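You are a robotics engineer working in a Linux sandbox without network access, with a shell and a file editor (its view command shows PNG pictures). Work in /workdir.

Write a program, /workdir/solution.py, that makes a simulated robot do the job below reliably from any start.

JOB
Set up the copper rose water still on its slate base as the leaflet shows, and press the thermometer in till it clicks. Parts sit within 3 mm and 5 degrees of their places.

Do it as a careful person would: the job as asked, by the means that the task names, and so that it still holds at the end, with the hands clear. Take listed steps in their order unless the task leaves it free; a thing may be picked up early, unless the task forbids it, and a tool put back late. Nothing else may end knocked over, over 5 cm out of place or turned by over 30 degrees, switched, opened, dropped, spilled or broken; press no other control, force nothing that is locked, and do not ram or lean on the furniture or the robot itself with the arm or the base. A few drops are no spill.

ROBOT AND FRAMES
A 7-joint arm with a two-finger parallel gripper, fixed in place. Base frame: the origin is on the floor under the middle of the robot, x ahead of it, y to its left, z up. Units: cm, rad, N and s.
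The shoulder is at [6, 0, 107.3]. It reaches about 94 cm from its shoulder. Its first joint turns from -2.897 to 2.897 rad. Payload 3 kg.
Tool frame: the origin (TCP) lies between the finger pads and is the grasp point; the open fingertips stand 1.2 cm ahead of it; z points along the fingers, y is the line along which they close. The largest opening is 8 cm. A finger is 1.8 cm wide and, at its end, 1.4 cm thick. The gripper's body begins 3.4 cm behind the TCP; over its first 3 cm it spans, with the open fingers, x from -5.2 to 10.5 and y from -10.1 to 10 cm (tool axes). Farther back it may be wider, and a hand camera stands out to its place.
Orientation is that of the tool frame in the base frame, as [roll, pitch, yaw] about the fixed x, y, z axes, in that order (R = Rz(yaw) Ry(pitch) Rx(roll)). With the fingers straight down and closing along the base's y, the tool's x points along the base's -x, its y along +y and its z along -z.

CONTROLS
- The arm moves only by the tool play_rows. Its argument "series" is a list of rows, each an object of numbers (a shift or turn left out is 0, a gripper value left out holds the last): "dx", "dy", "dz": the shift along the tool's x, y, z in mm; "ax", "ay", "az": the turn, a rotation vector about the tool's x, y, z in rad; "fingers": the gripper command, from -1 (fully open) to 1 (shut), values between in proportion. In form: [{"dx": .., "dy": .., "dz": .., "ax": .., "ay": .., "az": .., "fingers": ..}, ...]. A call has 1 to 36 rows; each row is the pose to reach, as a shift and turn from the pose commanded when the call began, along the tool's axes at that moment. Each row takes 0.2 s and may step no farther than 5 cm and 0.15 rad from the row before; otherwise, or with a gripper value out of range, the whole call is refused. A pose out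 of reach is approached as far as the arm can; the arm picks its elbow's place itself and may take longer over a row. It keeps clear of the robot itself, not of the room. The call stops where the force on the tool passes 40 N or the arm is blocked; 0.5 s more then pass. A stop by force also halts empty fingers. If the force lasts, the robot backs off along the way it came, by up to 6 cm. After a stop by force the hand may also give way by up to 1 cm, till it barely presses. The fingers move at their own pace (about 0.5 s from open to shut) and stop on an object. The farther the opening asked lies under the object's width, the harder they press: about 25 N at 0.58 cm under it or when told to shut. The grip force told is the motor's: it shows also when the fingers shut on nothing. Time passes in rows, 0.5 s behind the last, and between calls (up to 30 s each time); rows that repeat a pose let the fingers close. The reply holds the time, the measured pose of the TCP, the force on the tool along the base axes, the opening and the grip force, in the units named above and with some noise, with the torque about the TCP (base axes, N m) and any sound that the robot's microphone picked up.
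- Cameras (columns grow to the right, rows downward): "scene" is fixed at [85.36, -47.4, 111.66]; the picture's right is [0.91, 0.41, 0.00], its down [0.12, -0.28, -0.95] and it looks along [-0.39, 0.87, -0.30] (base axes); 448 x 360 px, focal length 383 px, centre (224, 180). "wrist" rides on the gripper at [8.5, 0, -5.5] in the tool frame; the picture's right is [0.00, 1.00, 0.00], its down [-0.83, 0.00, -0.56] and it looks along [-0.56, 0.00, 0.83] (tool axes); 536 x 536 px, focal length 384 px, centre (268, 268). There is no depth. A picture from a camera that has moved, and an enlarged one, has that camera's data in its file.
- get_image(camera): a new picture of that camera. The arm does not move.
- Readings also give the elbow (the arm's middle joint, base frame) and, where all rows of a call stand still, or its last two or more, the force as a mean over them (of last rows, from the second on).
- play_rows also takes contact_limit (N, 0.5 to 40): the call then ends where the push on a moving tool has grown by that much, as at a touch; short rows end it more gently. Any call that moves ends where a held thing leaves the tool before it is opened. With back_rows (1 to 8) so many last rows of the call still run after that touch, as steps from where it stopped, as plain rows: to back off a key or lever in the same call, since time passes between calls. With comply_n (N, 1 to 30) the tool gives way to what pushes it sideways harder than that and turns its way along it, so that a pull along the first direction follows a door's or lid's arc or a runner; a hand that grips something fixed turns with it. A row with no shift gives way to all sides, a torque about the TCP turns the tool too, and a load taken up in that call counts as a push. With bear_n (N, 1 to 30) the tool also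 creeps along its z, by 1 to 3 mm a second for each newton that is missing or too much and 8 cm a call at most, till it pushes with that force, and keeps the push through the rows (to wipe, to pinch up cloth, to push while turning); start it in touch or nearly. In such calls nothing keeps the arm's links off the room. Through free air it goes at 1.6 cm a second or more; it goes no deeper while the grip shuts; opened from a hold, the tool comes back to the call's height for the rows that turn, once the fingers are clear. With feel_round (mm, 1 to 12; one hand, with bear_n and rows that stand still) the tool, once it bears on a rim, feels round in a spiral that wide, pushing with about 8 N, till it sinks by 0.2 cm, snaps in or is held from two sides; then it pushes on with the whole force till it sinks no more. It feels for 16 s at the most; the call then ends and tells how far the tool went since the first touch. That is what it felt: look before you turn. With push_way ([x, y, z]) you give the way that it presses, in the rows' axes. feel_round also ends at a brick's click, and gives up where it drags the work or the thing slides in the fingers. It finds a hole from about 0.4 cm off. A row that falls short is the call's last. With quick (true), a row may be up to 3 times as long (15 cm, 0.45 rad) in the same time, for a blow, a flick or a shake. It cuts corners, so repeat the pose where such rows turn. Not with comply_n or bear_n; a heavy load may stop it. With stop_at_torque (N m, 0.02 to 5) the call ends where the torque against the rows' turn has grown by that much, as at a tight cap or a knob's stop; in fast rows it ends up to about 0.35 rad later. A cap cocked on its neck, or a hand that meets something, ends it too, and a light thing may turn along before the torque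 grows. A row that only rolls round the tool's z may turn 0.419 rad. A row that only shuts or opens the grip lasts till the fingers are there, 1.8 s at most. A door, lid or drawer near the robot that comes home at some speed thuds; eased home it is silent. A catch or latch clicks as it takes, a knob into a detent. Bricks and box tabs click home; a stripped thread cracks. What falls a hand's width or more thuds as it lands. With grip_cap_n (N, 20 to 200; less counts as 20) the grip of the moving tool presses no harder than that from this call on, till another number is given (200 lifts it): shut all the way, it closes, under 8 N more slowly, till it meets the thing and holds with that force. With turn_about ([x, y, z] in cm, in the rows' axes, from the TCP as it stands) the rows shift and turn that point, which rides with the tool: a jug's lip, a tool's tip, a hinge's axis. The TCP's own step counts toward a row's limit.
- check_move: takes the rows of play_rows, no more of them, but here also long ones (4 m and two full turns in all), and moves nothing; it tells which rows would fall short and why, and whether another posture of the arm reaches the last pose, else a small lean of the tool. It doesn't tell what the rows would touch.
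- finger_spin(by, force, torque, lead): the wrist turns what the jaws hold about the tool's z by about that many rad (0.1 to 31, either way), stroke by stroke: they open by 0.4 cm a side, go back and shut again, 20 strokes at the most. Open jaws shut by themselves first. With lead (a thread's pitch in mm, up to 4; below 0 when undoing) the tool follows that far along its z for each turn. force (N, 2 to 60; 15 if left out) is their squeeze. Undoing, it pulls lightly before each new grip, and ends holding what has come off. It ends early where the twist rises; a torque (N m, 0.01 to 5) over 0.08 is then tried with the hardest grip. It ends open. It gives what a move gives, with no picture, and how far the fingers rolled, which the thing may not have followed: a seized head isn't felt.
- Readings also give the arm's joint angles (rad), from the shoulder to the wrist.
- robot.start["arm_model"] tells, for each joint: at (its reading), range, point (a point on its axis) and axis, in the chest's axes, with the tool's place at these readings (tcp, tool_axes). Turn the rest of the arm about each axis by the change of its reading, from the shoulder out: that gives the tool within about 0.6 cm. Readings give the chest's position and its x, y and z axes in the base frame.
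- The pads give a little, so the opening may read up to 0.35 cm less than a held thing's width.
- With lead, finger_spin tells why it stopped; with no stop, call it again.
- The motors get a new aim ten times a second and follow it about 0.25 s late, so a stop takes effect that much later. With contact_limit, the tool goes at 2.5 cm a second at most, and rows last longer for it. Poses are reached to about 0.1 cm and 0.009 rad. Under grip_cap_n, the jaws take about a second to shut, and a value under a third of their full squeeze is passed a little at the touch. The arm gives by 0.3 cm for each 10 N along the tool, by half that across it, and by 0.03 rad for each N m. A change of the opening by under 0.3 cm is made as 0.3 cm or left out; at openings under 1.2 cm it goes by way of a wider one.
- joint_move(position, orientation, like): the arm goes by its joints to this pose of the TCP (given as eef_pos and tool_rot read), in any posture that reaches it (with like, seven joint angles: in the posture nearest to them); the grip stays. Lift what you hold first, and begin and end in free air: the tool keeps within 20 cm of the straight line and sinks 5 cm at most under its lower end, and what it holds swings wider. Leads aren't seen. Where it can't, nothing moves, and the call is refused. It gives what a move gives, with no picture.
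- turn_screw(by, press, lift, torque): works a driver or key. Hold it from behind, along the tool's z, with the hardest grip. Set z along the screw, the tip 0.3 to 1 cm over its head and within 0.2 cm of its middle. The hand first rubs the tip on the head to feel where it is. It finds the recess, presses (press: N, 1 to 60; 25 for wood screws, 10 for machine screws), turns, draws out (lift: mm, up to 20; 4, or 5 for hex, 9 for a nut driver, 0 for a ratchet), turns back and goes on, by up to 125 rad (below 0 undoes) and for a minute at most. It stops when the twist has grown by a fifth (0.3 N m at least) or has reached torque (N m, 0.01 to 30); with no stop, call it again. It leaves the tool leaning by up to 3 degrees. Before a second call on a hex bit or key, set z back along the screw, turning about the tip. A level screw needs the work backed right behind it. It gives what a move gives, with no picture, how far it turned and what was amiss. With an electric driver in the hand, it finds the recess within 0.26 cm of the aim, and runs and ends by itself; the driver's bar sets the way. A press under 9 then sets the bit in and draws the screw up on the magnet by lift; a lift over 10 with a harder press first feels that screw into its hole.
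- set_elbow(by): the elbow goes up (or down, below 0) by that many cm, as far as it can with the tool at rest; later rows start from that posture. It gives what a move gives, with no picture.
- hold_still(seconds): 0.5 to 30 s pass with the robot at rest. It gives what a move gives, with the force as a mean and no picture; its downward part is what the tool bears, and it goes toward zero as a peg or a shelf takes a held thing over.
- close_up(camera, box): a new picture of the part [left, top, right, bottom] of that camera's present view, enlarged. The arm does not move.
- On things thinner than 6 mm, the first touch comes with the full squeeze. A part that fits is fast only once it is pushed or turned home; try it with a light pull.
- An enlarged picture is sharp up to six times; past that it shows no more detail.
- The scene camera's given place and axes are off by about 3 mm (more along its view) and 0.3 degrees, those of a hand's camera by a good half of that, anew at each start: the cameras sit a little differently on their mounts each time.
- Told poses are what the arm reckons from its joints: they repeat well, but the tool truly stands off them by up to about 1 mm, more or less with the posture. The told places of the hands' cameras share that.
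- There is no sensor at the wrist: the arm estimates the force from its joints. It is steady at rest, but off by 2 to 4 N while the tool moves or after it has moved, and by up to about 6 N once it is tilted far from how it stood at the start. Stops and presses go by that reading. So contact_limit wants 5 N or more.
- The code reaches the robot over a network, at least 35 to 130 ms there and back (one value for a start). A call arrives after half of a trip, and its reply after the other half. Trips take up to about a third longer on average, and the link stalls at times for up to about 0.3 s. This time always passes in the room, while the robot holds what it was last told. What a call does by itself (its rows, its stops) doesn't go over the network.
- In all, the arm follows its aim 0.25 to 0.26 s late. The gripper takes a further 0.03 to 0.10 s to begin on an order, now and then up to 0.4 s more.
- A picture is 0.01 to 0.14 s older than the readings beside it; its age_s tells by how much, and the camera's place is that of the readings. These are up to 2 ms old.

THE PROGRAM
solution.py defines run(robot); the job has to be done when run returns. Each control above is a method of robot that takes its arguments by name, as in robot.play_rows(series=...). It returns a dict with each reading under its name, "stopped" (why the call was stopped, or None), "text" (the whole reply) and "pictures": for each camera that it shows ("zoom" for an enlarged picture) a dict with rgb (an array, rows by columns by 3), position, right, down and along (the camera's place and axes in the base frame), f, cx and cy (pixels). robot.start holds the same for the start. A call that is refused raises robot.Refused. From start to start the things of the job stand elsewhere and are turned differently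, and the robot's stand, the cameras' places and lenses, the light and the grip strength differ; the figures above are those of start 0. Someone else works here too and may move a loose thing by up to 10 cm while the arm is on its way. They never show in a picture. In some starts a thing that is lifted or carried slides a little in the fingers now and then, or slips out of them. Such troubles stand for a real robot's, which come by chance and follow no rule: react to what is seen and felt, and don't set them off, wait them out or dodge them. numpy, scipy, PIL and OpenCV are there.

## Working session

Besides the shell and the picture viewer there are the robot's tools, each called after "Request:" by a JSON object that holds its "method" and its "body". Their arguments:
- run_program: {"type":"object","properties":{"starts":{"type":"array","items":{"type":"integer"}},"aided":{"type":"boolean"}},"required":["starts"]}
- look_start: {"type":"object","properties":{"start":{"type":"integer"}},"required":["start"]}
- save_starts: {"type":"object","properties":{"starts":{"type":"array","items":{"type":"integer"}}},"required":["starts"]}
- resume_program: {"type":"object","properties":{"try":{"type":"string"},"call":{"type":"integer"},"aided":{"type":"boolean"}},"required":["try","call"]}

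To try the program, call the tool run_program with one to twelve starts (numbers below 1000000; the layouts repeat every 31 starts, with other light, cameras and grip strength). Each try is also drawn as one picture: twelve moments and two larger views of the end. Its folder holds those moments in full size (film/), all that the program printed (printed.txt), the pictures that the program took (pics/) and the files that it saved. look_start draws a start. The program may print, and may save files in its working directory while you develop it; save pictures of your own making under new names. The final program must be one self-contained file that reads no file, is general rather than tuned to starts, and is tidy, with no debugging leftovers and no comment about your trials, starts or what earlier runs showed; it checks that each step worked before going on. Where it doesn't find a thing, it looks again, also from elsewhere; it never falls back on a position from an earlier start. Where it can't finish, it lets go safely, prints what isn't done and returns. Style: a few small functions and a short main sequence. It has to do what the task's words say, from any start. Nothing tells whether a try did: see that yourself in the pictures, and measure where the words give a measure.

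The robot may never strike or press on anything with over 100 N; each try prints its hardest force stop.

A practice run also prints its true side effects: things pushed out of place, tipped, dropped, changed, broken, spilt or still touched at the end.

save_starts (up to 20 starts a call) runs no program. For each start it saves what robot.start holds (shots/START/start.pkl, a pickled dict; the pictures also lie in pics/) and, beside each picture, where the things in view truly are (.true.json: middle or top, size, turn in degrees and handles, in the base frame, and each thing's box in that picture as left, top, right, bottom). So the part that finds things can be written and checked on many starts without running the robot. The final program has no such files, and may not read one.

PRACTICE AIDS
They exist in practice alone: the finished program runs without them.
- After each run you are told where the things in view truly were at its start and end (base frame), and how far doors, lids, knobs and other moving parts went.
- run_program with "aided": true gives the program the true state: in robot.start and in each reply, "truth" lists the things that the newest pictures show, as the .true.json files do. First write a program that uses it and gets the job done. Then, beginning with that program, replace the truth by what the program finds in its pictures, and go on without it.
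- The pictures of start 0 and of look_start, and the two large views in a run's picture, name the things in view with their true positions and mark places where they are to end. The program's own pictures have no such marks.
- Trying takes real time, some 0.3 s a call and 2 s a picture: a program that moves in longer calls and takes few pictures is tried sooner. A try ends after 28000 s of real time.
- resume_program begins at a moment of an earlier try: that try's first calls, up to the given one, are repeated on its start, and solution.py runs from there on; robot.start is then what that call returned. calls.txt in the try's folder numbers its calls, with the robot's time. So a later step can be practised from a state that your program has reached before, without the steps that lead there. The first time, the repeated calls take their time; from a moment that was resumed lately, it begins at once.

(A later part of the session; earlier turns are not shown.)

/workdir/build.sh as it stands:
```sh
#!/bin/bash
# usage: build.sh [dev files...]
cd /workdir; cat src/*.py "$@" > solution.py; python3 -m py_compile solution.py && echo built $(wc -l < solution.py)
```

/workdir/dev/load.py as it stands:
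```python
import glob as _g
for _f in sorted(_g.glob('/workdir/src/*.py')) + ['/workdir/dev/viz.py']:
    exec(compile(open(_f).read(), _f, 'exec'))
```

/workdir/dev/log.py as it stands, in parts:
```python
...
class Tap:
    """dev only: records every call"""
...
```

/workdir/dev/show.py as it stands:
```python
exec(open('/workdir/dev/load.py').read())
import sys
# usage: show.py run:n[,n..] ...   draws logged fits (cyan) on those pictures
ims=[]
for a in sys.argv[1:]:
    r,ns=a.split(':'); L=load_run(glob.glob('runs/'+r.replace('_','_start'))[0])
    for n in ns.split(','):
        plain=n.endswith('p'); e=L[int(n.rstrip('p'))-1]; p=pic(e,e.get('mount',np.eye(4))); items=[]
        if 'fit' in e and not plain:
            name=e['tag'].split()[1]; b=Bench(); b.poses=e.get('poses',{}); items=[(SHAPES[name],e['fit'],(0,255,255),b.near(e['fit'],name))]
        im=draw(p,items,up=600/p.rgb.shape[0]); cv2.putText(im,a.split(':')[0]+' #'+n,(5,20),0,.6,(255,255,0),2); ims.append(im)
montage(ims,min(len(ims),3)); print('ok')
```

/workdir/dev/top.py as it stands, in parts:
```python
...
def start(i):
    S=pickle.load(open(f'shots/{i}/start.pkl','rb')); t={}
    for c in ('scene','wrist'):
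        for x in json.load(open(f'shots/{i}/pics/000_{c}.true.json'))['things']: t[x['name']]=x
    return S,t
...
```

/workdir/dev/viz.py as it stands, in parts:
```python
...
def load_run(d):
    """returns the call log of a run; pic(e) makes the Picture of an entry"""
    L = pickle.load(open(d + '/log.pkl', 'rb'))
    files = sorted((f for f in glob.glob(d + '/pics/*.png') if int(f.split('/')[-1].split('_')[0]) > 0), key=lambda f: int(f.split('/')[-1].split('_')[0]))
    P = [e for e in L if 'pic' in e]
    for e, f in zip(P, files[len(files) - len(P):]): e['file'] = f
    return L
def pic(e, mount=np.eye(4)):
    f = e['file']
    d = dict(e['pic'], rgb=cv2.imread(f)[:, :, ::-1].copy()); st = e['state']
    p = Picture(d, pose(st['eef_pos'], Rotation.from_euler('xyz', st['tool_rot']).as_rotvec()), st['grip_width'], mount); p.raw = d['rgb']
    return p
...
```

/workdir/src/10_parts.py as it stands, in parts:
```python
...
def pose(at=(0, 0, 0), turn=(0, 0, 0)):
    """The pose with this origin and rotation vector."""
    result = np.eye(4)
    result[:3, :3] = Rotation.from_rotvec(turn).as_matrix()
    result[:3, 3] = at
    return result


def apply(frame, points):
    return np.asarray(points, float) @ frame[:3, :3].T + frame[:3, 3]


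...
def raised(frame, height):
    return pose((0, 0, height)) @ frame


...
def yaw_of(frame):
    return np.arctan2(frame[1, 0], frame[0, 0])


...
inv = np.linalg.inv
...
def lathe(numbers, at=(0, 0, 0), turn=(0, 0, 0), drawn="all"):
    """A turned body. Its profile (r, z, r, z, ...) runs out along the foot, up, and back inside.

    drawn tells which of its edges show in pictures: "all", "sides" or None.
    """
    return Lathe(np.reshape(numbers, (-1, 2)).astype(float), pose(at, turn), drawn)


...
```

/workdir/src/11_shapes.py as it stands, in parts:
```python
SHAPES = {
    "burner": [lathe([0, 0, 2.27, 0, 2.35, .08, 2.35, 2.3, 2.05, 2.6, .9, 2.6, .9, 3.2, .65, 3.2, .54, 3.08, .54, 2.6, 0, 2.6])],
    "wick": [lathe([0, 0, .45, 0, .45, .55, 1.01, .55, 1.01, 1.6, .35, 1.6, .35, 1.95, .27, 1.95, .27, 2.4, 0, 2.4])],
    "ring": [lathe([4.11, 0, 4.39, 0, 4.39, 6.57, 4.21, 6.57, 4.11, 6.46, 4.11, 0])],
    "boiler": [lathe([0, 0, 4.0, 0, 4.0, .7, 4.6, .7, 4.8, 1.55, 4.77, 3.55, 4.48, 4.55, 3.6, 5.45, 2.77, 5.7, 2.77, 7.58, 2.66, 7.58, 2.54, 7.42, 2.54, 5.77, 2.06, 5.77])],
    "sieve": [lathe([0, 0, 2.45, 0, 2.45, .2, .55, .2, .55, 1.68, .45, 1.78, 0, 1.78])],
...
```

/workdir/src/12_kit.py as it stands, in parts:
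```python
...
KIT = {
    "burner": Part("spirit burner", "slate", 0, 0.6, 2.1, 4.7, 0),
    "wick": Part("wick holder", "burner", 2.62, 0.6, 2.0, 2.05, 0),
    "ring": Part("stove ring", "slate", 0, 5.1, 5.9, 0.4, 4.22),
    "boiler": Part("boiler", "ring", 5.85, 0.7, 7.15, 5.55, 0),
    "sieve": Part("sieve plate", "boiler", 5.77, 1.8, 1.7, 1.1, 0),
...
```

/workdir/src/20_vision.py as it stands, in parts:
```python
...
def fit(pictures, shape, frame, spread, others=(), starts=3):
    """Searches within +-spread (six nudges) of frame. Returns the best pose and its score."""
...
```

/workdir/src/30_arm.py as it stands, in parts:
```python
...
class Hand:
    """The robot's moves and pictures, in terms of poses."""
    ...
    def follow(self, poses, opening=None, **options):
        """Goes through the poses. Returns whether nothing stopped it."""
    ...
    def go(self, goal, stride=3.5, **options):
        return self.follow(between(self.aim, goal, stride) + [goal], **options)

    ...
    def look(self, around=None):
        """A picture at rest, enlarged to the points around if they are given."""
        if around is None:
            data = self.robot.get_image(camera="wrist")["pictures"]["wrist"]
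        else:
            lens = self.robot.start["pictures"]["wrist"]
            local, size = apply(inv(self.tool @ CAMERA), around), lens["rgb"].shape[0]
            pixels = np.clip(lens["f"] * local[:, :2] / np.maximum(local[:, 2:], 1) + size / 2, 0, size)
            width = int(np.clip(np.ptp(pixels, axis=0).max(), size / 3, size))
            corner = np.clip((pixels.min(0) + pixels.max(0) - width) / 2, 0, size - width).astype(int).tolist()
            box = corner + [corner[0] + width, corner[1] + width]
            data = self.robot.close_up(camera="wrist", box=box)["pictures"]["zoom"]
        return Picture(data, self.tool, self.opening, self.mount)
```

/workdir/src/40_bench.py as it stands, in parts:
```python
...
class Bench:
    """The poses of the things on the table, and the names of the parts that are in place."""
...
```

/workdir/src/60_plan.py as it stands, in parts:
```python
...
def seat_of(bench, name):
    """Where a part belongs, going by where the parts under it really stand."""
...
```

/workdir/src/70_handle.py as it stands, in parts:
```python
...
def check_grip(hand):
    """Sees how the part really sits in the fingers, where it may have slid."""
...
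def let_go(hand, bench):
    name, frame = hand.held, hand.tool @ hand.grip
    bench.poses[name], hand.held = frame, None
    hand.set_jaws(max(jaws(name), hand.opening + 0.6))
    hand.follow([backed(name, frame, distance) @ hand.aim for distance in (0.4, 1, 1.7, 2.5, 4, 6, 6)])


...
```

View /workdir/start0/pics/000_scene.png

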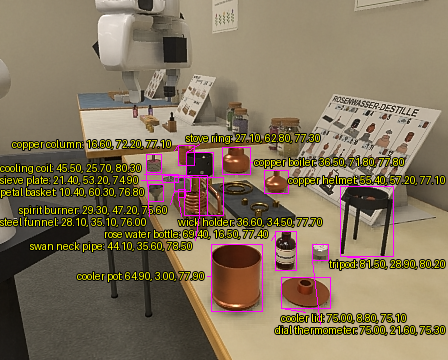

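```bash
cd /workdir && python3 dev/show.py 015_7:322,326,334p,338,338p,342p && for s in 0 1 2 6 10; do echo == $s; grep -A40 '^thermometer' runs/015_start$s/note.txt | grep -v grip# | cut -c1-260 | sed 's/the force on the tool changed.*//' | head -12; done
```

```text
ok
== 0
thermometer #318 t563/613 q3 0.2
 cost 0.0 tilt 0
 see#322 0.69 d[ 0.05  0.07 -0.02] e[ 0.05 -0.04  0.02] t0/0.5
 lower#332 h0.98 F[0. 1. 2.] stopped in row 7: 
 lower#336 h0.76 F[ 0.  0. -2.] stopped in row 8: 
 lower#340 h0.62 F[0. 2. 2.] stopped in row 10: 
 press clock: 598.5 | eef_pos: [51.67, 42.68, 105.76] | tool_rot: [-3.138, -0.004, -2.053] | ft_force: [0.4, 1.8, 1.6] | mean force: [0.37, 1.8, 1.72] | ft_torque: [-0.19, -0.04, 0.23] | grip_width: 2.89 | grip_force: 24.6 | joint angles: [0.497, 0.253, 0.281,
 press clock: 600.8 | eef_pos: [51.66, 42.68, 105.71] | tool_rot: [-3.136, 0.002, -2.053] | ft_force: [1.4, 2.0, 9.3] | mean force: [0.32, 1.39, 7.89] | ft_torque: [-0.1, 0.0, 0.21] | grip_width: 2.89 | grip_force: 24.9 | joint angles: [0.497, 0.251, 0.281, 1.
 press clock: 603.0 | eef_pos: [51.69, 42.7, 105.58] | tool_rot: [-3.135, 0.004, -2.052] | ft_force: [-0.1, 0.3, 15.7] | mean force: [0.01, 0.4, 14.61] | ft_torque: [-0.09, 0.01, 0.08] | grip_width: 2.89 | grip_force: 25.0 | joint angles: [0.497, 0.251, 0.281,
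 press clock: 605.2 | eef_pos: [51.76, 42.75, 105.16] | tool_rot: [-3.135, 0.007, -2.053] | ft_force: [-2.4, -0.9, 22.8] | mean force: [-2.01, -0.48, 20.34] | ft_torque: [-0.25, -0.18, 0.31] | grip_width: 2.89 | grip_force: 25.5 | joint angles: [0.497, 0.258, 
 see#347 0.77 d[ 0.02 -0.07  0.08] e[ 0.03  0.03 -0.06] t0/0.5
== 1
thermometer #329 t540/615 q3 -0.0
 cost 0.0 tilt 0
 see#333 0.63 d[-0.04 -0.06 -0.05] e[ 0.06  0.01 -0.  ] t0/0.4
 lower#343 h0.69 F[0. 1. 2.] stopped in row 9: 
 press clock: 564.3 | eef_pos: [41.19, 39.29, 105.97] | tool_rot: [3.14, -0.017, -2.089] | ft_force: [2.2, 1.0, 2.1] | mean force: [1.38, 0.8, 2.19] | ft_torque: [-0.14, 0.13, 0.05] | grip_width: 2.89 | grip_force: 25.1 | joint angles: [0.796, -0.038, 0.045, 2
 press clock: 566.5 | eef_pos: [41.19, 39.33, 105.76] | tool_rot: [3.14, -0.016, -2.089] | ft_force: [2.1, -0.4, 9.2] | mean force: [2.04, -0.1, 8.32] | ft_torque: [0.06, 0.11, 0.04] | grip_width: 2.89 | grip_force: 26.0 | joint angles: [0.796, -0.035, 0.045, 
 press clock: 568.6 | eef_pos: [41.22, 39.36, 105.64] | tool_rot: [3.141, -0.012, -2.089] | ft_force: [-0.3, 0.8, 16.6] | mean force: [0.05, 0.66, 15.79] | ft_torque: [-0.12, -0.17, 0.01] | grip_width: 2.89 | grip_force: 25.6 | joint angles: [0.794, -0.035, 0.
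 press clock: 570.8 | eef_pos: [41.26, 39.4, 105.13] | tool_rot: [3.141, -0.007, -2.089] | ft_force: [-0.1, 1.1, 24.7] | mean force: [-0.06, 1.09, 21.19] | ft_torque: [-0.22, -0.01, 0.05] | grip_width: 2.86 | grip_force: 25.6 | joint angles: [0.794, -0.03, 0.0
 see#350 0.77 d[-0.06 -0.03  0.06] e[-0.01  0.07 -0.08] t0/0.2
== 2
thermometer #305 t539/580 q3 -0.0
 cost 0.0 tilt 0
 see#309 0.71 d[ 0.14  0.03 -0.02] e[0.05 0.02 0.03] t0/0.4
 lower#319 h0.95 F[ 1. -0.  1.] stopped in row 6: 
 lower#323 h0.77 F[ 1. -1. -0.] stopped in row 8: 
 lower#327 h0.62 F[ 0. -1. -0.] stopped in row 10: 
 press clock: 574.6 | eef_pos: [35.77, -44.69, 105.85] | tool_rot: [-3.136, -0.009, 2.342] | ft_force: [0.3, -1.1, 0.0] | mean force: [0.28, -1.18, -0.09] | ft_torque: [0.08, 0.2, 0.17] | grip_width: 2.86 | grip_force: 41.4 | joint angles: [-0.934, -0.014, -0.
 press clock: 576.8 | eef_pos: [35.78, -44.72, 105.78] | tool_rot: [-3.136, -0.003, 2.344] | ft_force: [1.0, -0.2, 8.9] | mean force: [0.49, -0.46, 7.72] | ft_torque: [0.14, 0.23, 0.16] | grip_width: 2.86 | grip_force: 40.7 | joint angles: [-0.932, -0.014, -0.
 press clock: 579.0 | eef_pos: [35.8, -44.73, 105.27] | tool_rot: [-3.138, -0.003, 2.344] | ft_force: [0.5, 1.4, 15.2] | mean force: [0.71, 0.95, 13.18] | ft_torque: [0.18, 0.28, 0.21] | grip_width: 2.86 | grip_force: 41.2 | joint angles: [-0.932, -0.009, -0.0
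 see#333 0.77 d[-0.07  0.    0.06] e[-0.03  0.1  -0.08] t0/0.5
== 6
thermometer #313 t566/603 q3 0.2
 cost 0.0 tilt 0
 see#317 0.73 d[ 0.05 -0.01 -0.01] e[0.06 0.08 0.02] t0/0.5
 lower#327 h0.73 F[ 0. -0.  1.] stopped in row 8: 
 lower#331 h0.64 F[ 1. -1.  2.] stopped in row 9: 
 press clock: 597.3 | eef_pos: [37.36, 42.78, 105.8] | tool_rot: [3.135, -0.005, -1.854] | ft_force: [1.5, -1.0, 0.7] | mean force: [1.19, -1.03, 1.1] | ft_torque: [0.16, 0.17, -0.14] | grip_width: 2.89 | grip_force: 39.3 | joint angles: [0.588, -0.035, 0.346,
 press clock: 599.5 | eef_pos: [37.43, 42.84, 105.71] | tool_rot: [3.136, -0.002, -1.854] | ft_force: [0.8, -1.3, 9.3] | mean force: [1.01, -1.46, 8.0] | ft_torque: [0.24, 0.11, 0.04] | grip_width: 2.89 | grip_force: 38.8 | joint angles: [0.588, -0.033, 0.346,
 press clock: 601.7 | eef_pos: [37.46, 42.85, 105.23] | tool_rot: [3.138, -0.002, -1.854] | ft_force: [-1.0, -2.2, 16.0] | mean force: [0.3, -1.89, 13.13] | ft_torque: [0.0, 0.12, -0.04] | grip_width: 2.89 | grip_force: 38.4 | joint angles: [0.588, -0.026, 0.3
 see#337 0.75 d[-0.03 -0.02  0.03] e[-0.04  0.03 -0.11] t0/0.4
== 10
thermometer #303 t519/599 q3 0.4
 cost 0.0 tilt 0
 see#307 0.72 d[-0.03 -0.08 -0.03] e[-0.02  0.05  0.02] t0/0.4
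 lower#317 h0.74 F[-2.  1. -1.] stopped in row 8: 
 lower#321 h0.66 F[-1. -1.  1.] stopped in row 10: 
 press clock: 547.2 | eef_pos: [44.57, 42.94, 105.77] | tool_rot: [3.133, -0.012, -2.096] | ft_force: [-1.2, -1.2, 1.0] | mean force: [-1.2, -1.28, 0.95] | ft_torque: [0.09, -0.24, -0.03] | grip_width: 2.9 | grip_force: 29.4 | joint angles: [0.44, 0.115, 0.412
 press clock: 549.3 | eef_pos: [44.59, 42.96, 105.72] | tool_rot: [3.135, -0.007, -2.098] | ft_force: [0.2, -2.6, 8.5] | mean force: [-0.19, -2.16, 7.85] | ft_torque: [0.19, -0.17, -0.06] | grip_width: 2.9 | grip_force: 29.7 | joint angles: [0.44, 0.115, 0.412
 press clock: 551.4 | eef_pos: [44.65, 42.98, 105.6] | tool_rot: [3.136, -0.003, -2.096] | ft_force: [-0.2, -3.7, 15.6] | mean force: [-0.23, -3.44, 14.83] | ft_torque: [0.19, -0.16, -0.02] | grip_width: 2.9 | grip_force: 29.8 | joint angles: [0.44, 0.117, 0.4
 press clock: 553.6 | eef_pos: [44.66, 43.01, 105.14] | tool_rot: [3.136, -0.003, -2.096] | ft_force: [-2.6, -4.2, 23.4] | mean force: [-2.3, -3.6, 20.68] | ft_torque: [-0.05, -0.12, 0.03] | grip_width: 2.9 | grip_force: 30.0 | joint angles: [0.44, 0.124, 0.41
 see#328 0.75 d[0.05 0.01 0.07] e[ 0.03  0.05 -0.07] t0/0.3
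```

View /workdir/pics/m.png

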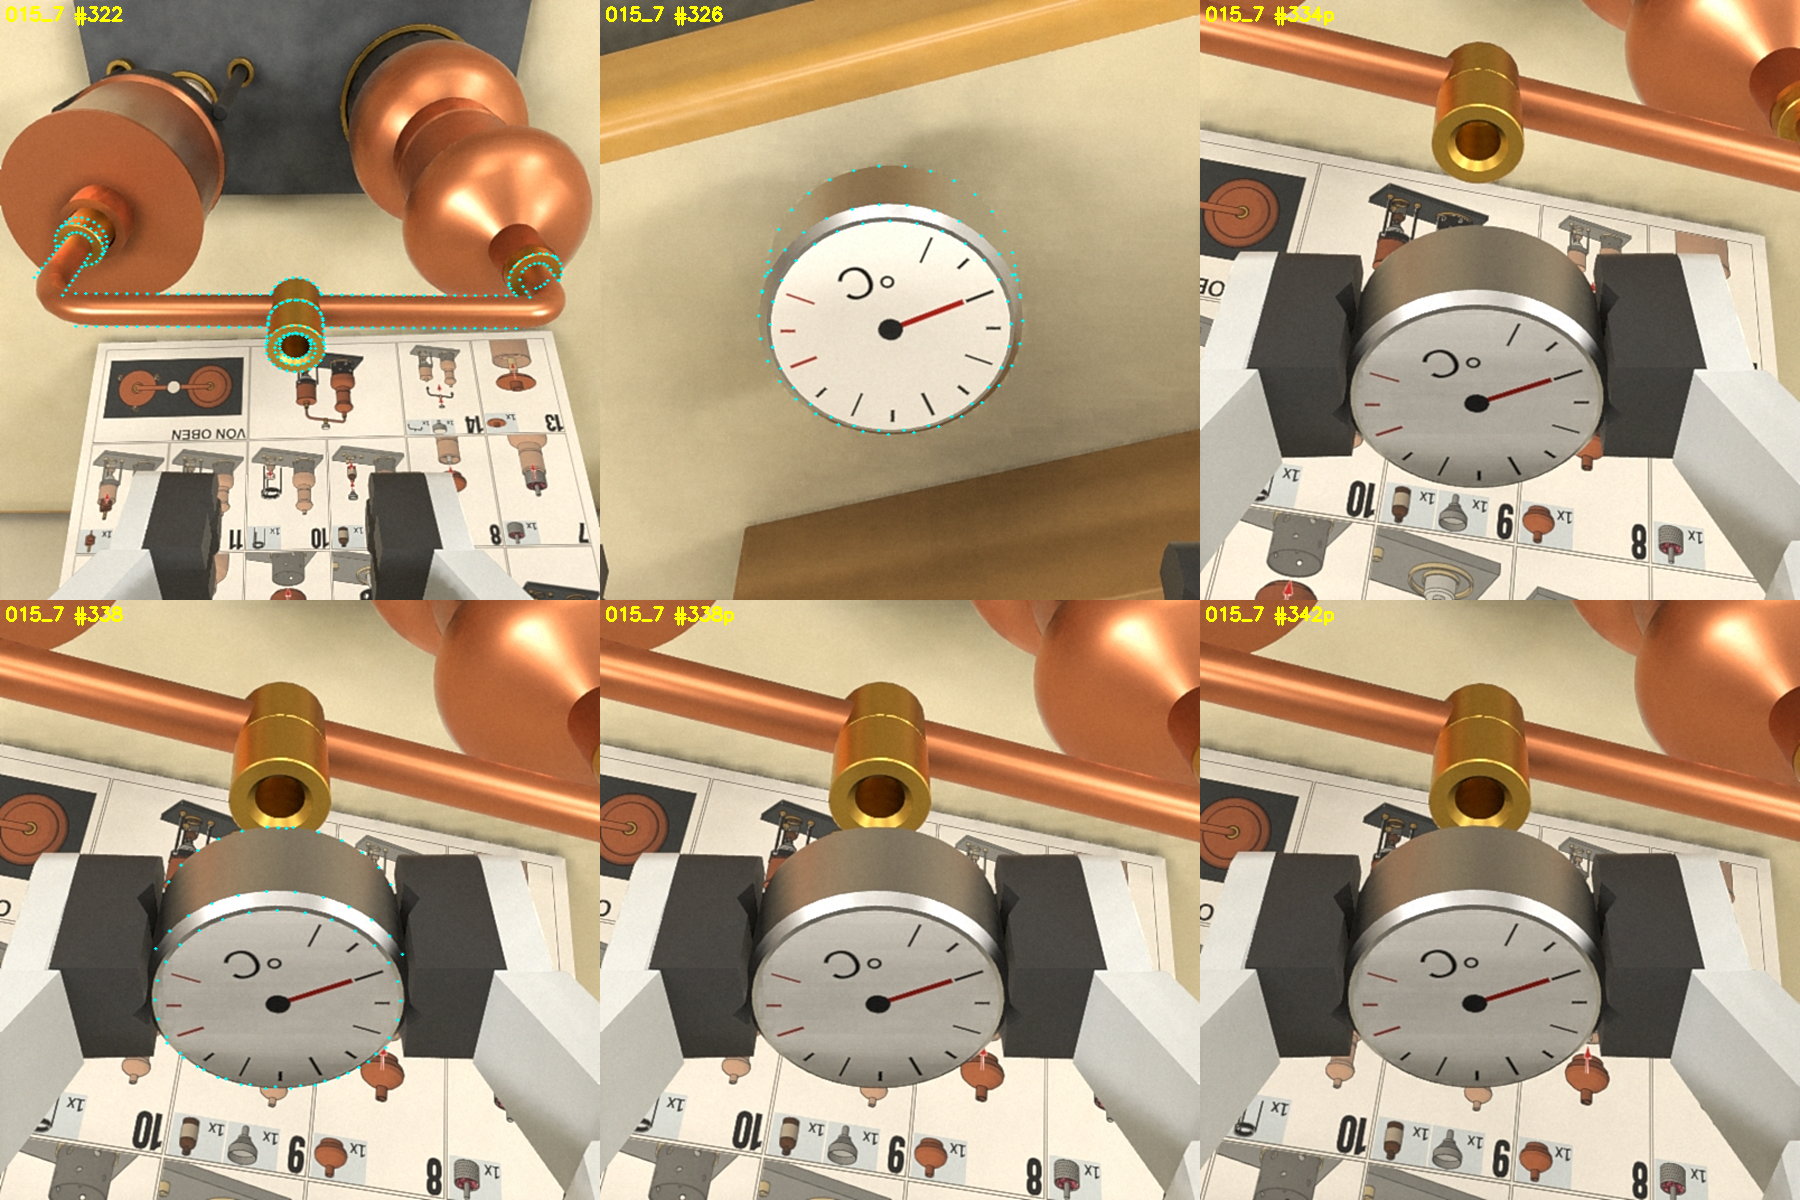

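```bash
cd /workdir && cat > dev/t1.py <<'EOF'
exec(open('/workdir/dev/load.py').read())
SOCK = [lathe([0, 5.23, .78, 5.23, .78, 6.45]), lathe([.78, 6.45, .78, 7.66, .54, 7.66, .42, 7.53, .42, 6.4])]
for r in ['015_start%d' % s for s in (0,1,2,3,6,7,10)]:
    L = load_run('runs/' + r)
    P = [e for e in L if e['tag'] == 'see pipe'][-1]; pipe0 = [e for e in L if e['tag'] == 'see thermometer'][0]['poses']['pipe']
    print(r)
    for i, e in enumerate(L):
        if e['tag'] == 'grip thermometer' and np.hypot(*(e['fit'] - pipe0)[:2, 3]) < 1:
            p = pic(e, e['mount'])
            F, s = fit([p], SHAPES['pipe'], pipe0, [.2, .2, .02, .002, .002, .02], [(SHAPES['thermometer'], e['fit'])])
            top = apply(F, [0, 0, 7.66]); grip = inv(p.tool) @ e['fit']
            j = i + 1
            while j + 1 < len(L) and not 'stopped in' in L[j]['text']: j += 1
            st = L[j]['state']; T = pose(st['eef_pos'], Rotation.from_euler('xyz', st['tool_rot']).as_rotvec())
            d = (T @ grip)[:3, 3] - top; R = T[:3, :3]
            print('  #%d s%.2f socket moved %s  stem-socket (tool x,y) %s |%.2f| depth %.2f' % (e['n'], s, (top - apply(pipe0, [0, 0, 7.66]))[:2], (d * [1, 1, 0] @ R)[:2], np.hypot(*d[:2]), -d[2]))
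EOF
python3 dev/t1.py
```

```text
015_start0
  #330 s0.59 socket moved [-0.046 -0.046]  stem-socket (tool x,y) [-0.159  0.002] |0.16| depth 0.14
  #334 s0.63 socket moved [-0.03  -0.016]  stem-socket (tool x,y) [-0.045 -0.009] |0.05| depth 0.36
  #338 s0.21 socket moved [-0.095  0.184]  stem-socket (tool x,y) [ 0.199 -0.186] |0.27| depth 0.53
015_start1
  #341 s0.59 socket moved [-0.068 -0.07 ]  stem-socket (tool x,y) [-0.131 -0.05 ] |0.14| depth 0.43
015_start2
  #317 s0.61 socket moved [-0.05   0.082]  stem-socket (tool x,y) [-0.181 -0.025] |0.18| depth 0.18
  #321 s0.59 socket moved [-0.037  0.058]  stem-socket (tool x,y) [-0.011 -0.005] |0.01| depth 0.36
  #325 s0.21 socket moved [ 0.046 -0.009]  stem-socket (tool x,y) [-0.027 -0.055] |0.06| depth 0.52
015_start3
  #308 s0.60 socket moved [-0.069 -0.099]  stem-socket (tool x,y) [-0.081  0.015] |0.08| depth 0.24
  #312 s0.59 socket moved [-0.079 -0.053]  stem-socket (tool x,y) [-0.135 -0.019] |0.14| depth 0.18
  #316 s0.61 socket moved [-0.063 -0.085]  stem-socket (tool x,y) [-0.063  0.005] |0.06| depth 0.21
  #320 s0.58 socket moved [-0.16  -0.112]  stem-socket (tool x,y) [-0.239 -0.127] |0.27| depth 0.17
  #324 s0.60 socket moved [-0.076 -0.1  ]  stem-socket (tool x,y) [-0.087  0.083] |0.12| depth 0.17
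  #328 s0.60 socket moved [-0.077 -0.078]  stem-socket (tool x,y) [-0.145 -0.15 ] |0.21| depth 0.11
  #332 s0.60 socket moved [-0.074 -0.075]  stem-socket (tool x,y) [-0.191  0.061] |0.20| depth 0.19
  #336 s0.60 socket moved [-0.076 -0.092]  stem-socket (tool x,y) [-0.035 -0.036] |0.05| depth 0.21
  #340 s0.59 socket moved [-0.059 -0.088]  stem-socket (tool x,y) [-0.261 -0.108] |0.28| depth 0.15
  #344 s0.59 socket moved [-0.069 -0.137]  stem-socket (tool x,y) [-0.145  0.139] |0.20| depth 0.17
  #371 s0.54 socket moved [-0.102 -0.148]  stem-socket (tool x,y) [-0.293 -0.054] |0.30| depth 0.15
  #375 s0.57 socket moved [-0.087 -0.089]  stem-socket (tool x,y) [-0.134  0.004] |0.14| depth 0.16
  #379 s0.57 socket moved [-0.087 -0.091]  stem-socket (tool x,y) [-0.077 -0.064] |0.10| depth 0.21
  #383 s0.57 socket moved [-0.086 -0.117]  stem-socket (tool x,y) [-0.266 -0.055] |0.27| depth 0.07
  #387 s0.57 socket moved [-0.081 -0.14 ]  stem-socket (tool x,y) [-0.088  0.103] |0.14| depth 0.13
  #391 s0.57 socket moved [-0.085 -0.116]  stem-socket (tool x,y) [-0.143 -0.14 ] |0.20| depth 0.14
  #395 s0.57 socket moved [-0.063 -0.086]  stem-socket (tool x,y) [-0.251  0.048] |0.26| depth 0.09
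  #399 s0.58 socket moved [-0.075 -0.078]  stem-socket (tool x,y) [0.087 0.006] |0.09| depth 0.15
  #403 s0.58 socket moved [-0.094 -0.106]  stem-socket (tool x,y) [-0.304 -0.182] |0.36| depth -0.03
  #407 s0.57 socket moved [-0.093 -0.115]  stem-socket (tool x,y) [-0.116  0.129] |0.17| depth 0.12
015_start6
  #325 s0.54 socket moved [-0.033 -0.042]  stem-socket (tool x,y) [-0.067 -0.046] |0.08| depth 0.41
  #329 s0.22 socket moved [-0.064  0.235]  stem-socket (tool x,y) [ 0.111 -0.068] |0.13| depth 0.52
015_start7
  #334 s0.57 socket moved [-0.13  -0.022]  stem-socket (tool x,y) [-0.133  0.009] |0.14| depth 0.10
  #338 s0.59 socket moved [-0.085 -0.008]  stem-socket (tool x,y) [-0.085 -0.007] |0.09| depth 0.18
  #342 s0.59 socket moved [-0.083  0.   ]  stem-socket (tool x,y) [-0.086 -0.152] |0.18| depth 0.07
  #346 s0.54 socket moved [-0.103 -0.017]  stem-socket (tool x,y) [-0.236  0.16 ] |0.29| depth -0.02
  #350 s0.54 socket moved [-0.067  0.026]  stem-socket (tool x,y) [ 0.074 -0.094] |0.12| depth 0.11
  #354 s0.53 socket moved [-0.106 -0.008]  stem-socket (tool x,y) [-0.196 -0.147] |0.25| depth 0.05
  #358 s0.58 socket moved [-0.105 -0.001]  stem-socket (tool x,y) [-0.114  0.104] |0.16| depth 0.11
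  #362 s0.54 socket moved [-0.093 -0.008]  stem-socket (tool x,y) [ 0.07  -0.104] |0.13| depth 0.14
  #366 s0.54 socket moved [-0.094 -0.048]  stem-socket (tool x,y) [-0.379 -0.015] |0.39| depth -0.09
  #370 s0.53 socket moved [-0.095 -0.03 ]  stem-socket (tool x,y) [0.066 0.102] |0.12| depth 0.11
015_start10
  #315 s0.61 socket moved [-0.014 -0.025]  stem-socket (tool x,y) [-0.011 -0.058] |0.06| depth 0.40
  #319 s0.23 socket moved [ 0.179 -0.047]  stem-socket (tool x,y) [0.002 0.226] |0.23| depth 0.46
```

```bash
cd /workdir && python3 dev/show.py 015_0:330p,334p,338p 015_10:315p,319p,328p
```

```text
ok
```

View /workdir/pics/m.png

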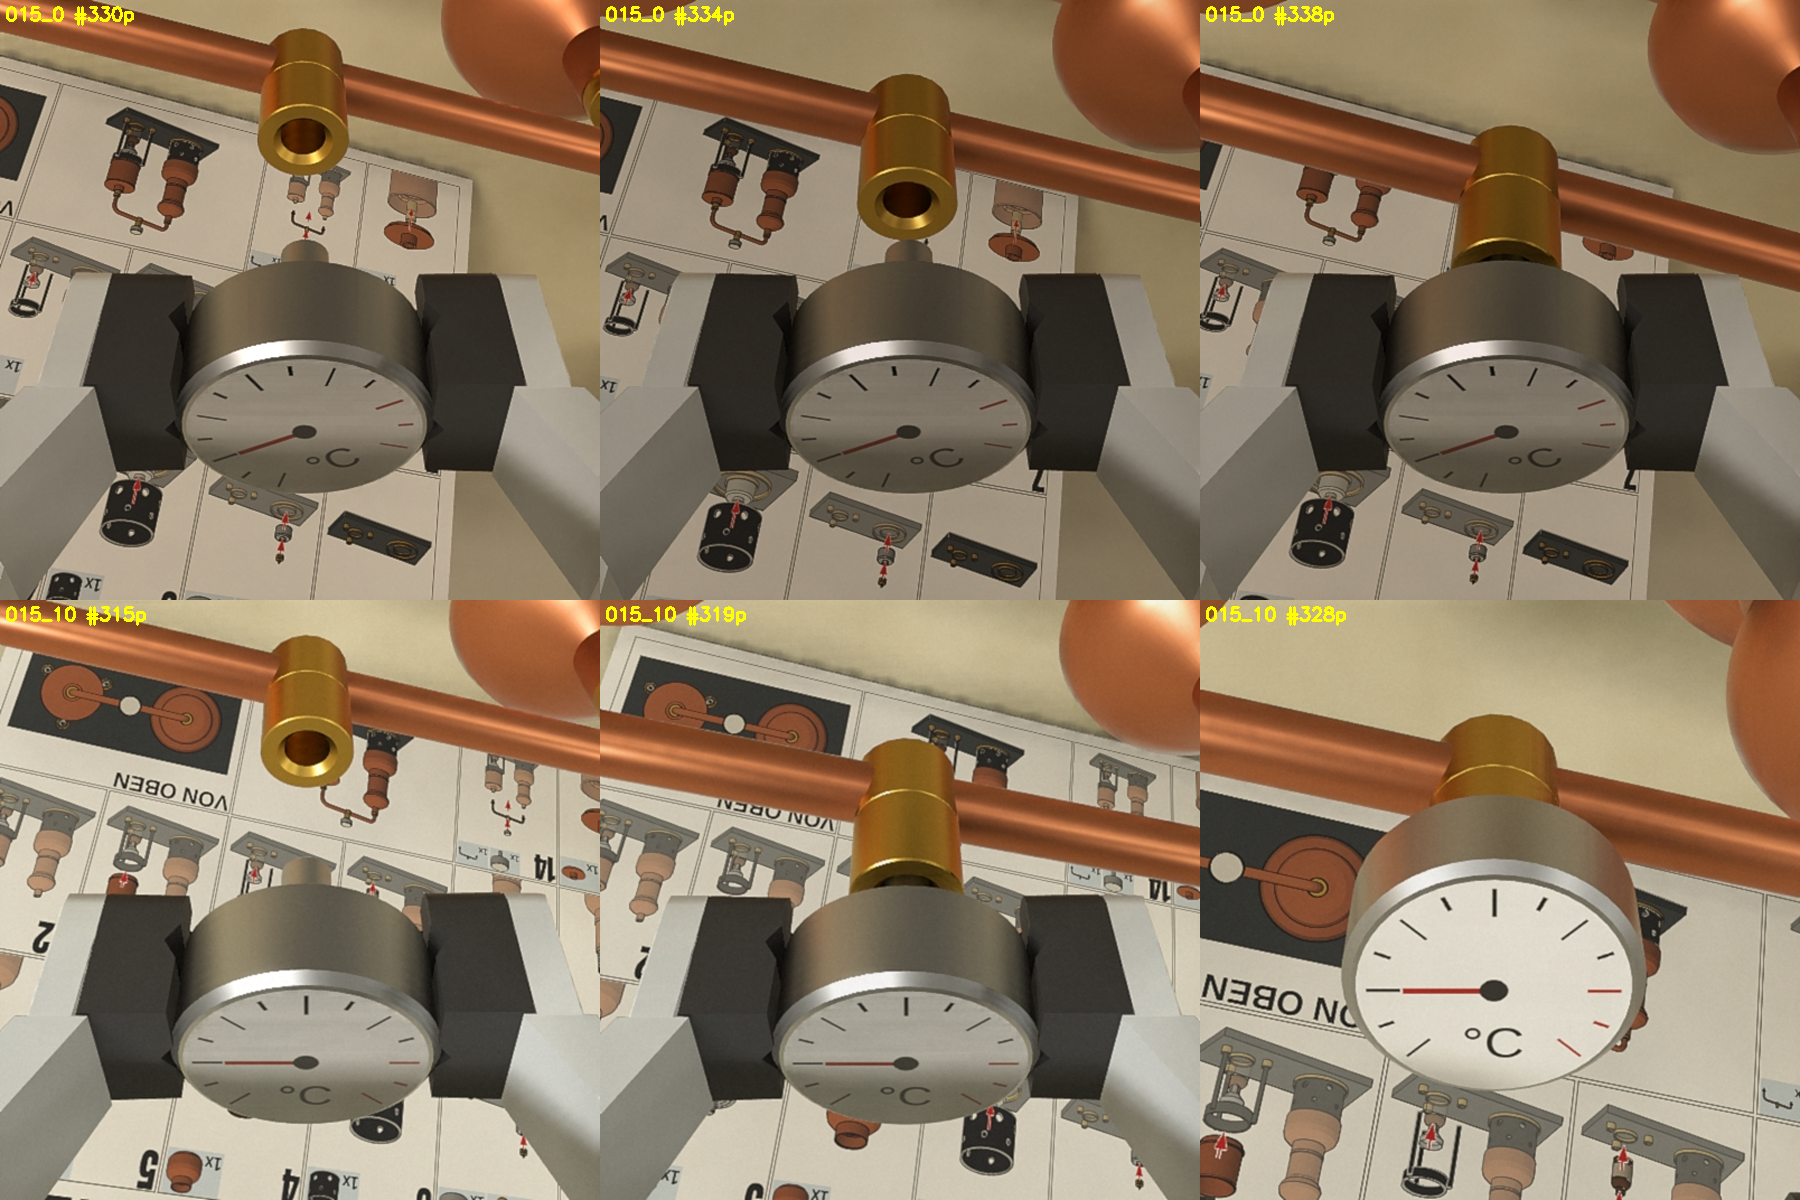

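```bash
cd /workdir
cat > dev/res.py <<'EOF'
exec(open('/workdir/dev/load.py').read())
import sys
r, n = sys.argv[1].replace('_', '_start'), int(sys.argv[2])
L = pickle.load(open('runs/%s/log.pkl' % r, 'rb'))[:n]
S = [e for e in L if 'poses' in e][-1]; poses = dict(S['poses']); held = grip = None
cur = S['tag'].split()[1]; names = list(KIT); done = names[:names.index(cur)]
G = [e for e in L if e['tag'].startswith('grip') and e['n'] > S['n']]
if G and len(sys.argv) < 4:
    st = G[-1]['state']; held = cur; grip = (inv(pose(st['eef_pos'], Rotation.from_euler('xyz', st['tool_rot']).as_rotvec())) @ G[-1]['fit']).tolist()
lens = [e for e in pickle.load(open('runs/%s/log.pkl' % r, 'rb')) if e['name'] == 'get_image'][0]['pic']
open('dev/_state.py', 'w').write('''
def restore(robot):
    robot = Tap(robot); robot.start = dict(robot.start); st = %r
    robot.start.update({k: v for k, v in st.items() if k not in robot.start}); robot.last = robot.start
    robot.start["pictures"] = {"wrist": {"rgb": np.zeros((536, 536, 3)), "f": %r}}
    hand, bench = Hand(robot), Bench()
    hand.mount = np.array(%r); hand.held = %r; hand.grip = np.array(%r)
    bench.poses = {k: np.array(v) for k, v in %r.items()}; bench.done = %r
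    return hand, bench
''' % (json.loads(json.dumps(L[-1]['state'], default=lambda a: np.asarray(a).tolist())), float(lens['f']), S['mount'].tolist(), held, grip, {k: v.tolist() for k, v in poses.items()}, done))
print(cur, held, len(done), L[-1]['name'])
EOF
python3 dev/res.py 015_7 334
cat > dev/x1.py <<'EOF'
def short(hand):
    t = hand.reply['text']; return ' | '.join(l for l in t.split('\n') if not l.startswith(('joint', 'elbow', 'chest', 'tool_rot', 'clock', 'ft_torque')))[:700]
def run(robot):
    hand, bench = restore(robot)
    pic = hand.look()
    pipe, s = fit([pic], SHAPES['pipe'], bench.poses['pipe'], [.2, .2, .02, .002, .002, .02], [(SHAPES['thermometer'], hand.tool @ hand.grip)])
    print('pipe', s, (pipe - bench.poses['pipe'])[:3, 3]); bench.poses['pipe'] = pipe
    seat = pose(seat_of(bench, 'thermometer')[:3, 3], (0, 0, yaw_of(hand.tool @ hand.grip)))
    goal = pose(OFF) @ seat @ inv(hand.grip)
    hand.go(raised(goal, 1.5), 0.5); hand.go(raised(goal, 0.5), 0.15, contact_limit=6)
    print('touch', (hand.tool - seat @ inv(hand.grip))[:3, 3])
    for force in (12, 30):
        hand.follow([hand.aim] * 8, bear_n=force, feel_round=3, push_way=[float(x) for x in -hand.tool[2, :3]])
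        print(force, (hand.tool - seat @ inv(hand.grip))[:3, 3], short(hand))
    check_grip(hand); print((hand.tool @ hand.grip - seat)[:3, 3])
    let_go(hand, bench); hand.look()
OFF = (0.2, 0.1, 0)
EOF
./build.sh dev/log.py dev/_state.py dev/x1.py; sed -n 330,336p runs/015_start7/calls.txt | cut -c1-150
```

```text
thermometer thermometer 15 close_up
built 1096
330 576.9 s play_rows
331 578.1 s play_rows
332 578.1 s close_up
333 582.1 s play_rows
334 582.2 s close_up
335 584.1 s play_rows
336 586.0 s play_rows
```

Request:
{"method": "resume_program", "body": {"try": "015_start7", "call": 334, "aided": true}}

```text
start 7: the program ran to its end; ended at 624 s after 9 calls; force stops 0; side effects: none; picture: runs/016_start7/film.png
truly, at the start (base frame, cm): spirit burner middle [38.1, 20.5, 75.6], turned -86.0 degrees; wick holder middle [40.3, -1.5, 77.7], turned -90.0 degrees; stove ring middle [49.4, 17.8, 77.3], turned -5.0 degrees; copper boiler middle [76.3, 26.1, 77.8], turned 84.0 degrees; sieve plate middle [42.0, 39.5, 74.9], turned -142.0 degrees; copper column middle [56.3, 28.9, 77.1], turned -60.0 degrees; petal basket middle [41.5, 8.4, 76.8], turned 103.0 degrees; copper helmet middle [61.3, 18.0, 77.1], turned -64.0 degrees; rose water bottle middle [38.5, -44.1, 77.4], turned -27.0 degrees; steel funnel middle [40.3, -7.0, 77.5], turned -90.0 degrees; tripod middle [68.0, -29.4, 80.2], turned 166.0 degrees; cooler pot middle [54.7, -25.9, 77.9], turned -2.0 degrees; cooling coil middle [39.9, -29.6, 79.7], turned 49.0 degrees; cooler lid middle [54.1, -42.1, 75.1], turned -154.0 degrees; swan neck pipe middle [46.3, -6.0, 78.5], turned -90.0 degrees; dial thermometer middle [34.3, -13.8, 75.3], turned -81.0 degrees
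truly, at the end (base frame, cm): stove ring middle [56.8, 1.5, 79.1], turned -20.0 degrees; copper boiler middle [56.9, 1.5, 85.4], turned 25.0 degrees; copper column middle [56.9, 1.5, 91.3], turned -90.0 degrees; copper helmet middle [57.0, 1.5, 96.5], turned -78.0 degrees; rose water bottle middle [56.8, -13.9, 79.2], turned 64.0 degrees; steel funnel middle [56.8, -14.0, 83.1], turned -32.0 degrees; tripod middle [56.6, -14.4, 82.0], turned 150.0 degrees; cooler pot middle [56.8, -14.0, 91.1], turned -64.0 degrees; cooling coil middle [56.8, -14.0, 91.9], turned 79.0 degrees; cooler lid middle [56.9, -14.0, 95.5], turned -124.0 degrees; swan neck pipe middle [56.9, -6.2, 100.2], turned -91.0 degrees; dial thermometer middle [56.9, -6.2, 104.8], turned -53.0 degrees; slate base middle [56.8, -6.0, 75.5], turned -90.0 degrees; leaflet middle [87.1, -4.1, 87.3], turned -89.0 degrees
pipe 0.4737127557698537 [-0.1  -0.03  0.01]
touch [0.26 0.04 1.09]
12 [0.24 0.14 0.54] eef_pos: [57.13, -6.17, 105.78] | ft_force: [0.5, -4.4, 10.0] | mean force: [-0.03, -1.4, 7.8] | grip_width: 2.91 | grip_force: 23.3 | the tool went since the first touch: [0.0, 0.09, -0.48]
30 [0.03 0.06 0.53] eef_pos: [56.92, -6.25, 105.77] | ft_force: [1.9, -3.9, 7.7] | mean force: [0.17, -1.62, 7.23] | grip_width: 2.91 | grip_force: 23.4 | the tool went since the first touch: [-0.21, -0.07, -0.02]
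[-0.01  0.08  0.55]
```

```bash
cd /workdir && cat > dev/x1.py <<'EOF'
def short(hand):
    t = hand.reply['text']; return ' | '.join(l for l in t.split('\n') if not l.startswith(('joint', 'elbow', 'chest', 'tool_rot', 'ft_torque', 'eef', 'grip', 'mean')))[:500]
def run(robot):
    hand, bench = restore(robot)
    pic = hand.look()
    pipe, s = fit([pic], SHAPES['pipe'], bench.poses['pipe'], [.2, .2, .02, .002, .002, .02], [(SHAPES['thermometer'], hand.tool @ hand.grip)])
    bench.poses['pipe'] = pipe
    seat = pose(seat_of(bench, 'thermometer')[:3, 3], (0, 0, yaw_of(hand.tool @ hand.grip)))
    true = seat @ inv(hand.grip); goal = pose(OFF) @ true
    hand.go(raised(goal, 1.5), 0.5); hand.go(raised(goal, 0.5), 0.15, contact_limit=6)
    print('touch', (hand.tool - true)[:3, 3], hand.reply['clock'])
    down = [float(x) for x in -hand.tool[2, :3]]
    hand.follow([hand.aim] * 4, bear_n=10, feel_round=3, push_way=down)
    print('feel', (hand.tool - true)[:3, 3], short(hand))
    hand.go(raised(true, (hand.tool - true)[2, 3]))
    print('centre', (hand.tool - true)[:3, 3], short(hand))
    for force in (16, 23, 30):
        hand.follow([hand.aim] * 8, bear_n=force, push_way=down)
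        print(force, (hand.tool - true)[:3, 3], short(hand))
        if 'snap' in hand.reply['text']: break
    let_go(hand, bench); hand.look()
OFF = (-0.3, 0.1, 0)
EOF
./build.sh dev/log.py dev/_state.py dev/x1.py
```

```text
built 1101
```

Request:
{"method": "resume_program", "body": {"try": "015_start7", "call": 334}}

```text
start 7: the program ran to its end; ended at 602 s after 10 calls; force stops 0; side effects: none; picture: runs/017_start7/film.png
truly, at the start (base frame, cm): spirit burner middle [38.1, 20.5, 75.6], turned -86.0 degrees; wick holder middle [40.3, -1.5, 77.7], turned -90.0 degrees; stove ring middle [49.4, 17.8, 77.3], turned -5.0 degrees; copper boiler middle [76.3, 26.1, 77.8], turned 84.0 degrees; sieve plate middle [42.0, 39.5, 74.9], turned -142.0 degrees; copper column middle [56.3, 28.9, 77.1], turned -60.0 degrees; petal basket middle [41.5, 8.4, 76.8], turned 103.0 degrees; copper helmet middle [61.3, 18.0, 77.1], turned -64.0 degrees; rose water bottle middle [38.5, -44.1, 77.4], turned -27.0 degrees; steel funnel middle [40.3, -7.0, 77.5], turned -90.0 degrees; tripod middle [68.0, -29.4, 80.2], turned 166.0 degrees; cooler pot middle [54.7, -25.9, 77.9], turned -2.0 degrees; cooling coil middle [39.9, -29.6, 79.7], turned 49.0 degrees; cooler lid middle [54.1, -42.1, 75.1], turned -154.0 degrees; swan neck pipe middle [46.3, -6.0, 78.5], turned -90.0 degrees; dial thermometer middle [34.3, -13.8, 75.3], turned -81.0 degrees
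truly, at the end (base frame, cm): stove ring middle [56.7, 1.5, 79.1], turned -20.0 degrees; copper boiler middle [56.8, 1.5, 85.4], turned 25.0 degrees; copper column middle [56.9, 1.5, 91.3], turned -90.0 degrees; copper helmet middle [57.0, 1.4, 96.5], turned -79.0 degrees; rose water bottle middle [56.8, -13.9, 79.2], turned 64.0 degrees; steel funnel middle [56.8, -14.0, 83.1], turned -32.0 degrees; tripod middle [56.6, -14.4, 82.0], turned 150.0 degrees; cooler pot middle [56.8, -14.0, 91.1], turned -64.0 degrees; cooling coil middle [56.7, -14.0, 91.9], turned 80.0 degrees; cooler lid middle [56.8, -14.1, 95.5], turned -124.0 degrees; swan neck pipe middle [56.9, -6.3, 100.2], turned -91.0 degrees; dial thermometer middle [56.9, -6.3, 104.4], turned -53.0 degrees; slate base middle [56.8, -6.0, 75.5], turned -90.0 degrees; leaflet middle [87.1, -4.1, 87.3], turned -89.0 degrees
touch [-0.27  0.09  1.19] 585.9
feel [-0.27 -0.15  0.65] clock: 593.5 | ft_force: [1.2, -1.8, -0.1] | the tool went since the first touch: [-0.02, -0.23, -0.55] | stopped in row 4: it sank and bears again, or is held from two sides; the commanded pose is now the measured one
centre [-0.01 -0.02  0.64] clock: 594.5 | ft_force: [1.0, -2.0, 0.8]
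16 [ 0.15 -0.01  0.52] clock: 596.6 | ft_force: [0.0, -3.1, 16.0]
23 [ 0.19 -0.01  0.01] clock: 598.8 | ft_force: [0.4, -1.8, 21.5] | heard: snap
```

View /workdir/runs/017_start7/film.png

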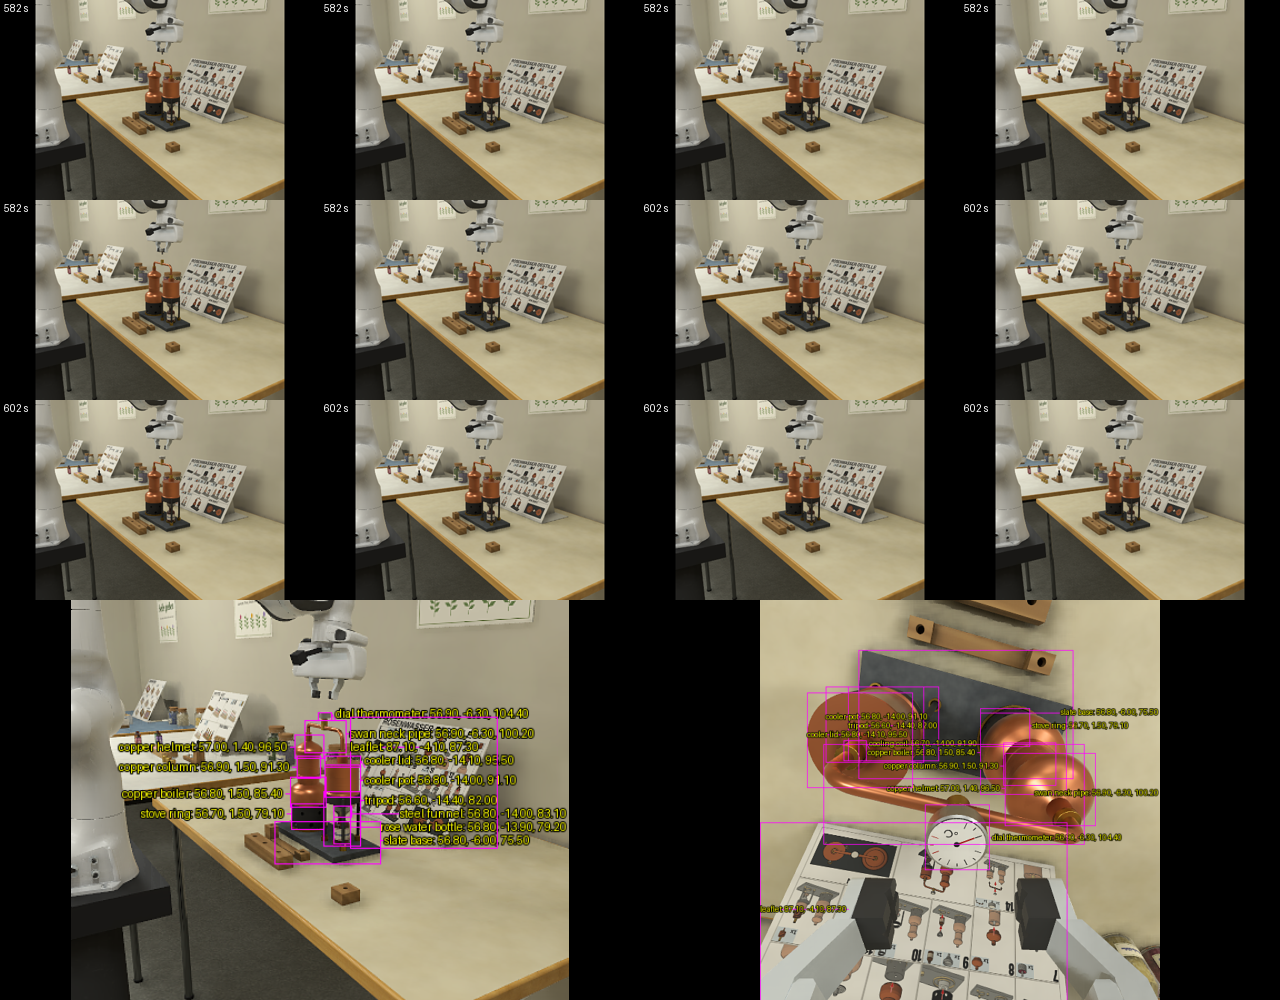

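```bash
cd /workdir
ls runs/017_start7 runs/017_start7/film; python3 - <<'EOF'
exec(open('/workdir/dev/load.py').read())
L = load_run('runs/015_start7')
e = [e for e in L if e['truth']][-1]
for x in e['truth'][:3]: print(x)
print([x['name'] for x in e['truth']])
import json
t = json.load(open(glob.glob('shots/7/pics/*scene*.true.json')[0])); print([x for x in (t if isinstance(t, list) else t['things']) if 'slate' in x['name']])
EOF
```

```text
runs/017_start7:
calls.txt
film
film.png
pics
printed.txt
solution.py

runs/017_start7/film:
00_582s.png
01_582s.png
02_582s.png
03_582s.png
04_582s.png
05_582s.png
06_602s.png
07_602s.png
08_602s.png
09_602s.png
10_602s.png
11_602s.png
{'name': 'spirit burner', 'centre': [56.8, 1.5, 77.4], 'size': [4.7, 4.7, 3.2], 'yaw': 153.0, 'tilt': 0, 'foot_top_z': [75.8, 79.0]}
{'name': 'wick holder', 'centre': [56.8, 1.5, 79.7], 'size': [2.1, 2.1, 2.4], 'yaw': -32.0, 'tilt': 0, 'foot_top_z': [78.4, 80.9]}
{'name': 'stove ring', 'centre': [56.7, 1.5, 79.1], 'size': [8.8, 8.8, 6.6], 'yaw': -20.0, 'tilt': 0, 'foot_top_z': [75.8, 82.4]}
['spirit burner', 'wick holder', 'stove ring', 'copper boiler', 'sieve plate', 'copper column', 'petal basket', 'copper helmet', 'rose water bottle', 'steel funnel', 'tripod', 'cooler pot', 'cooling coil', 'cooler lid', 'swan neck pipe', 'dial thermometer']
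[]
```

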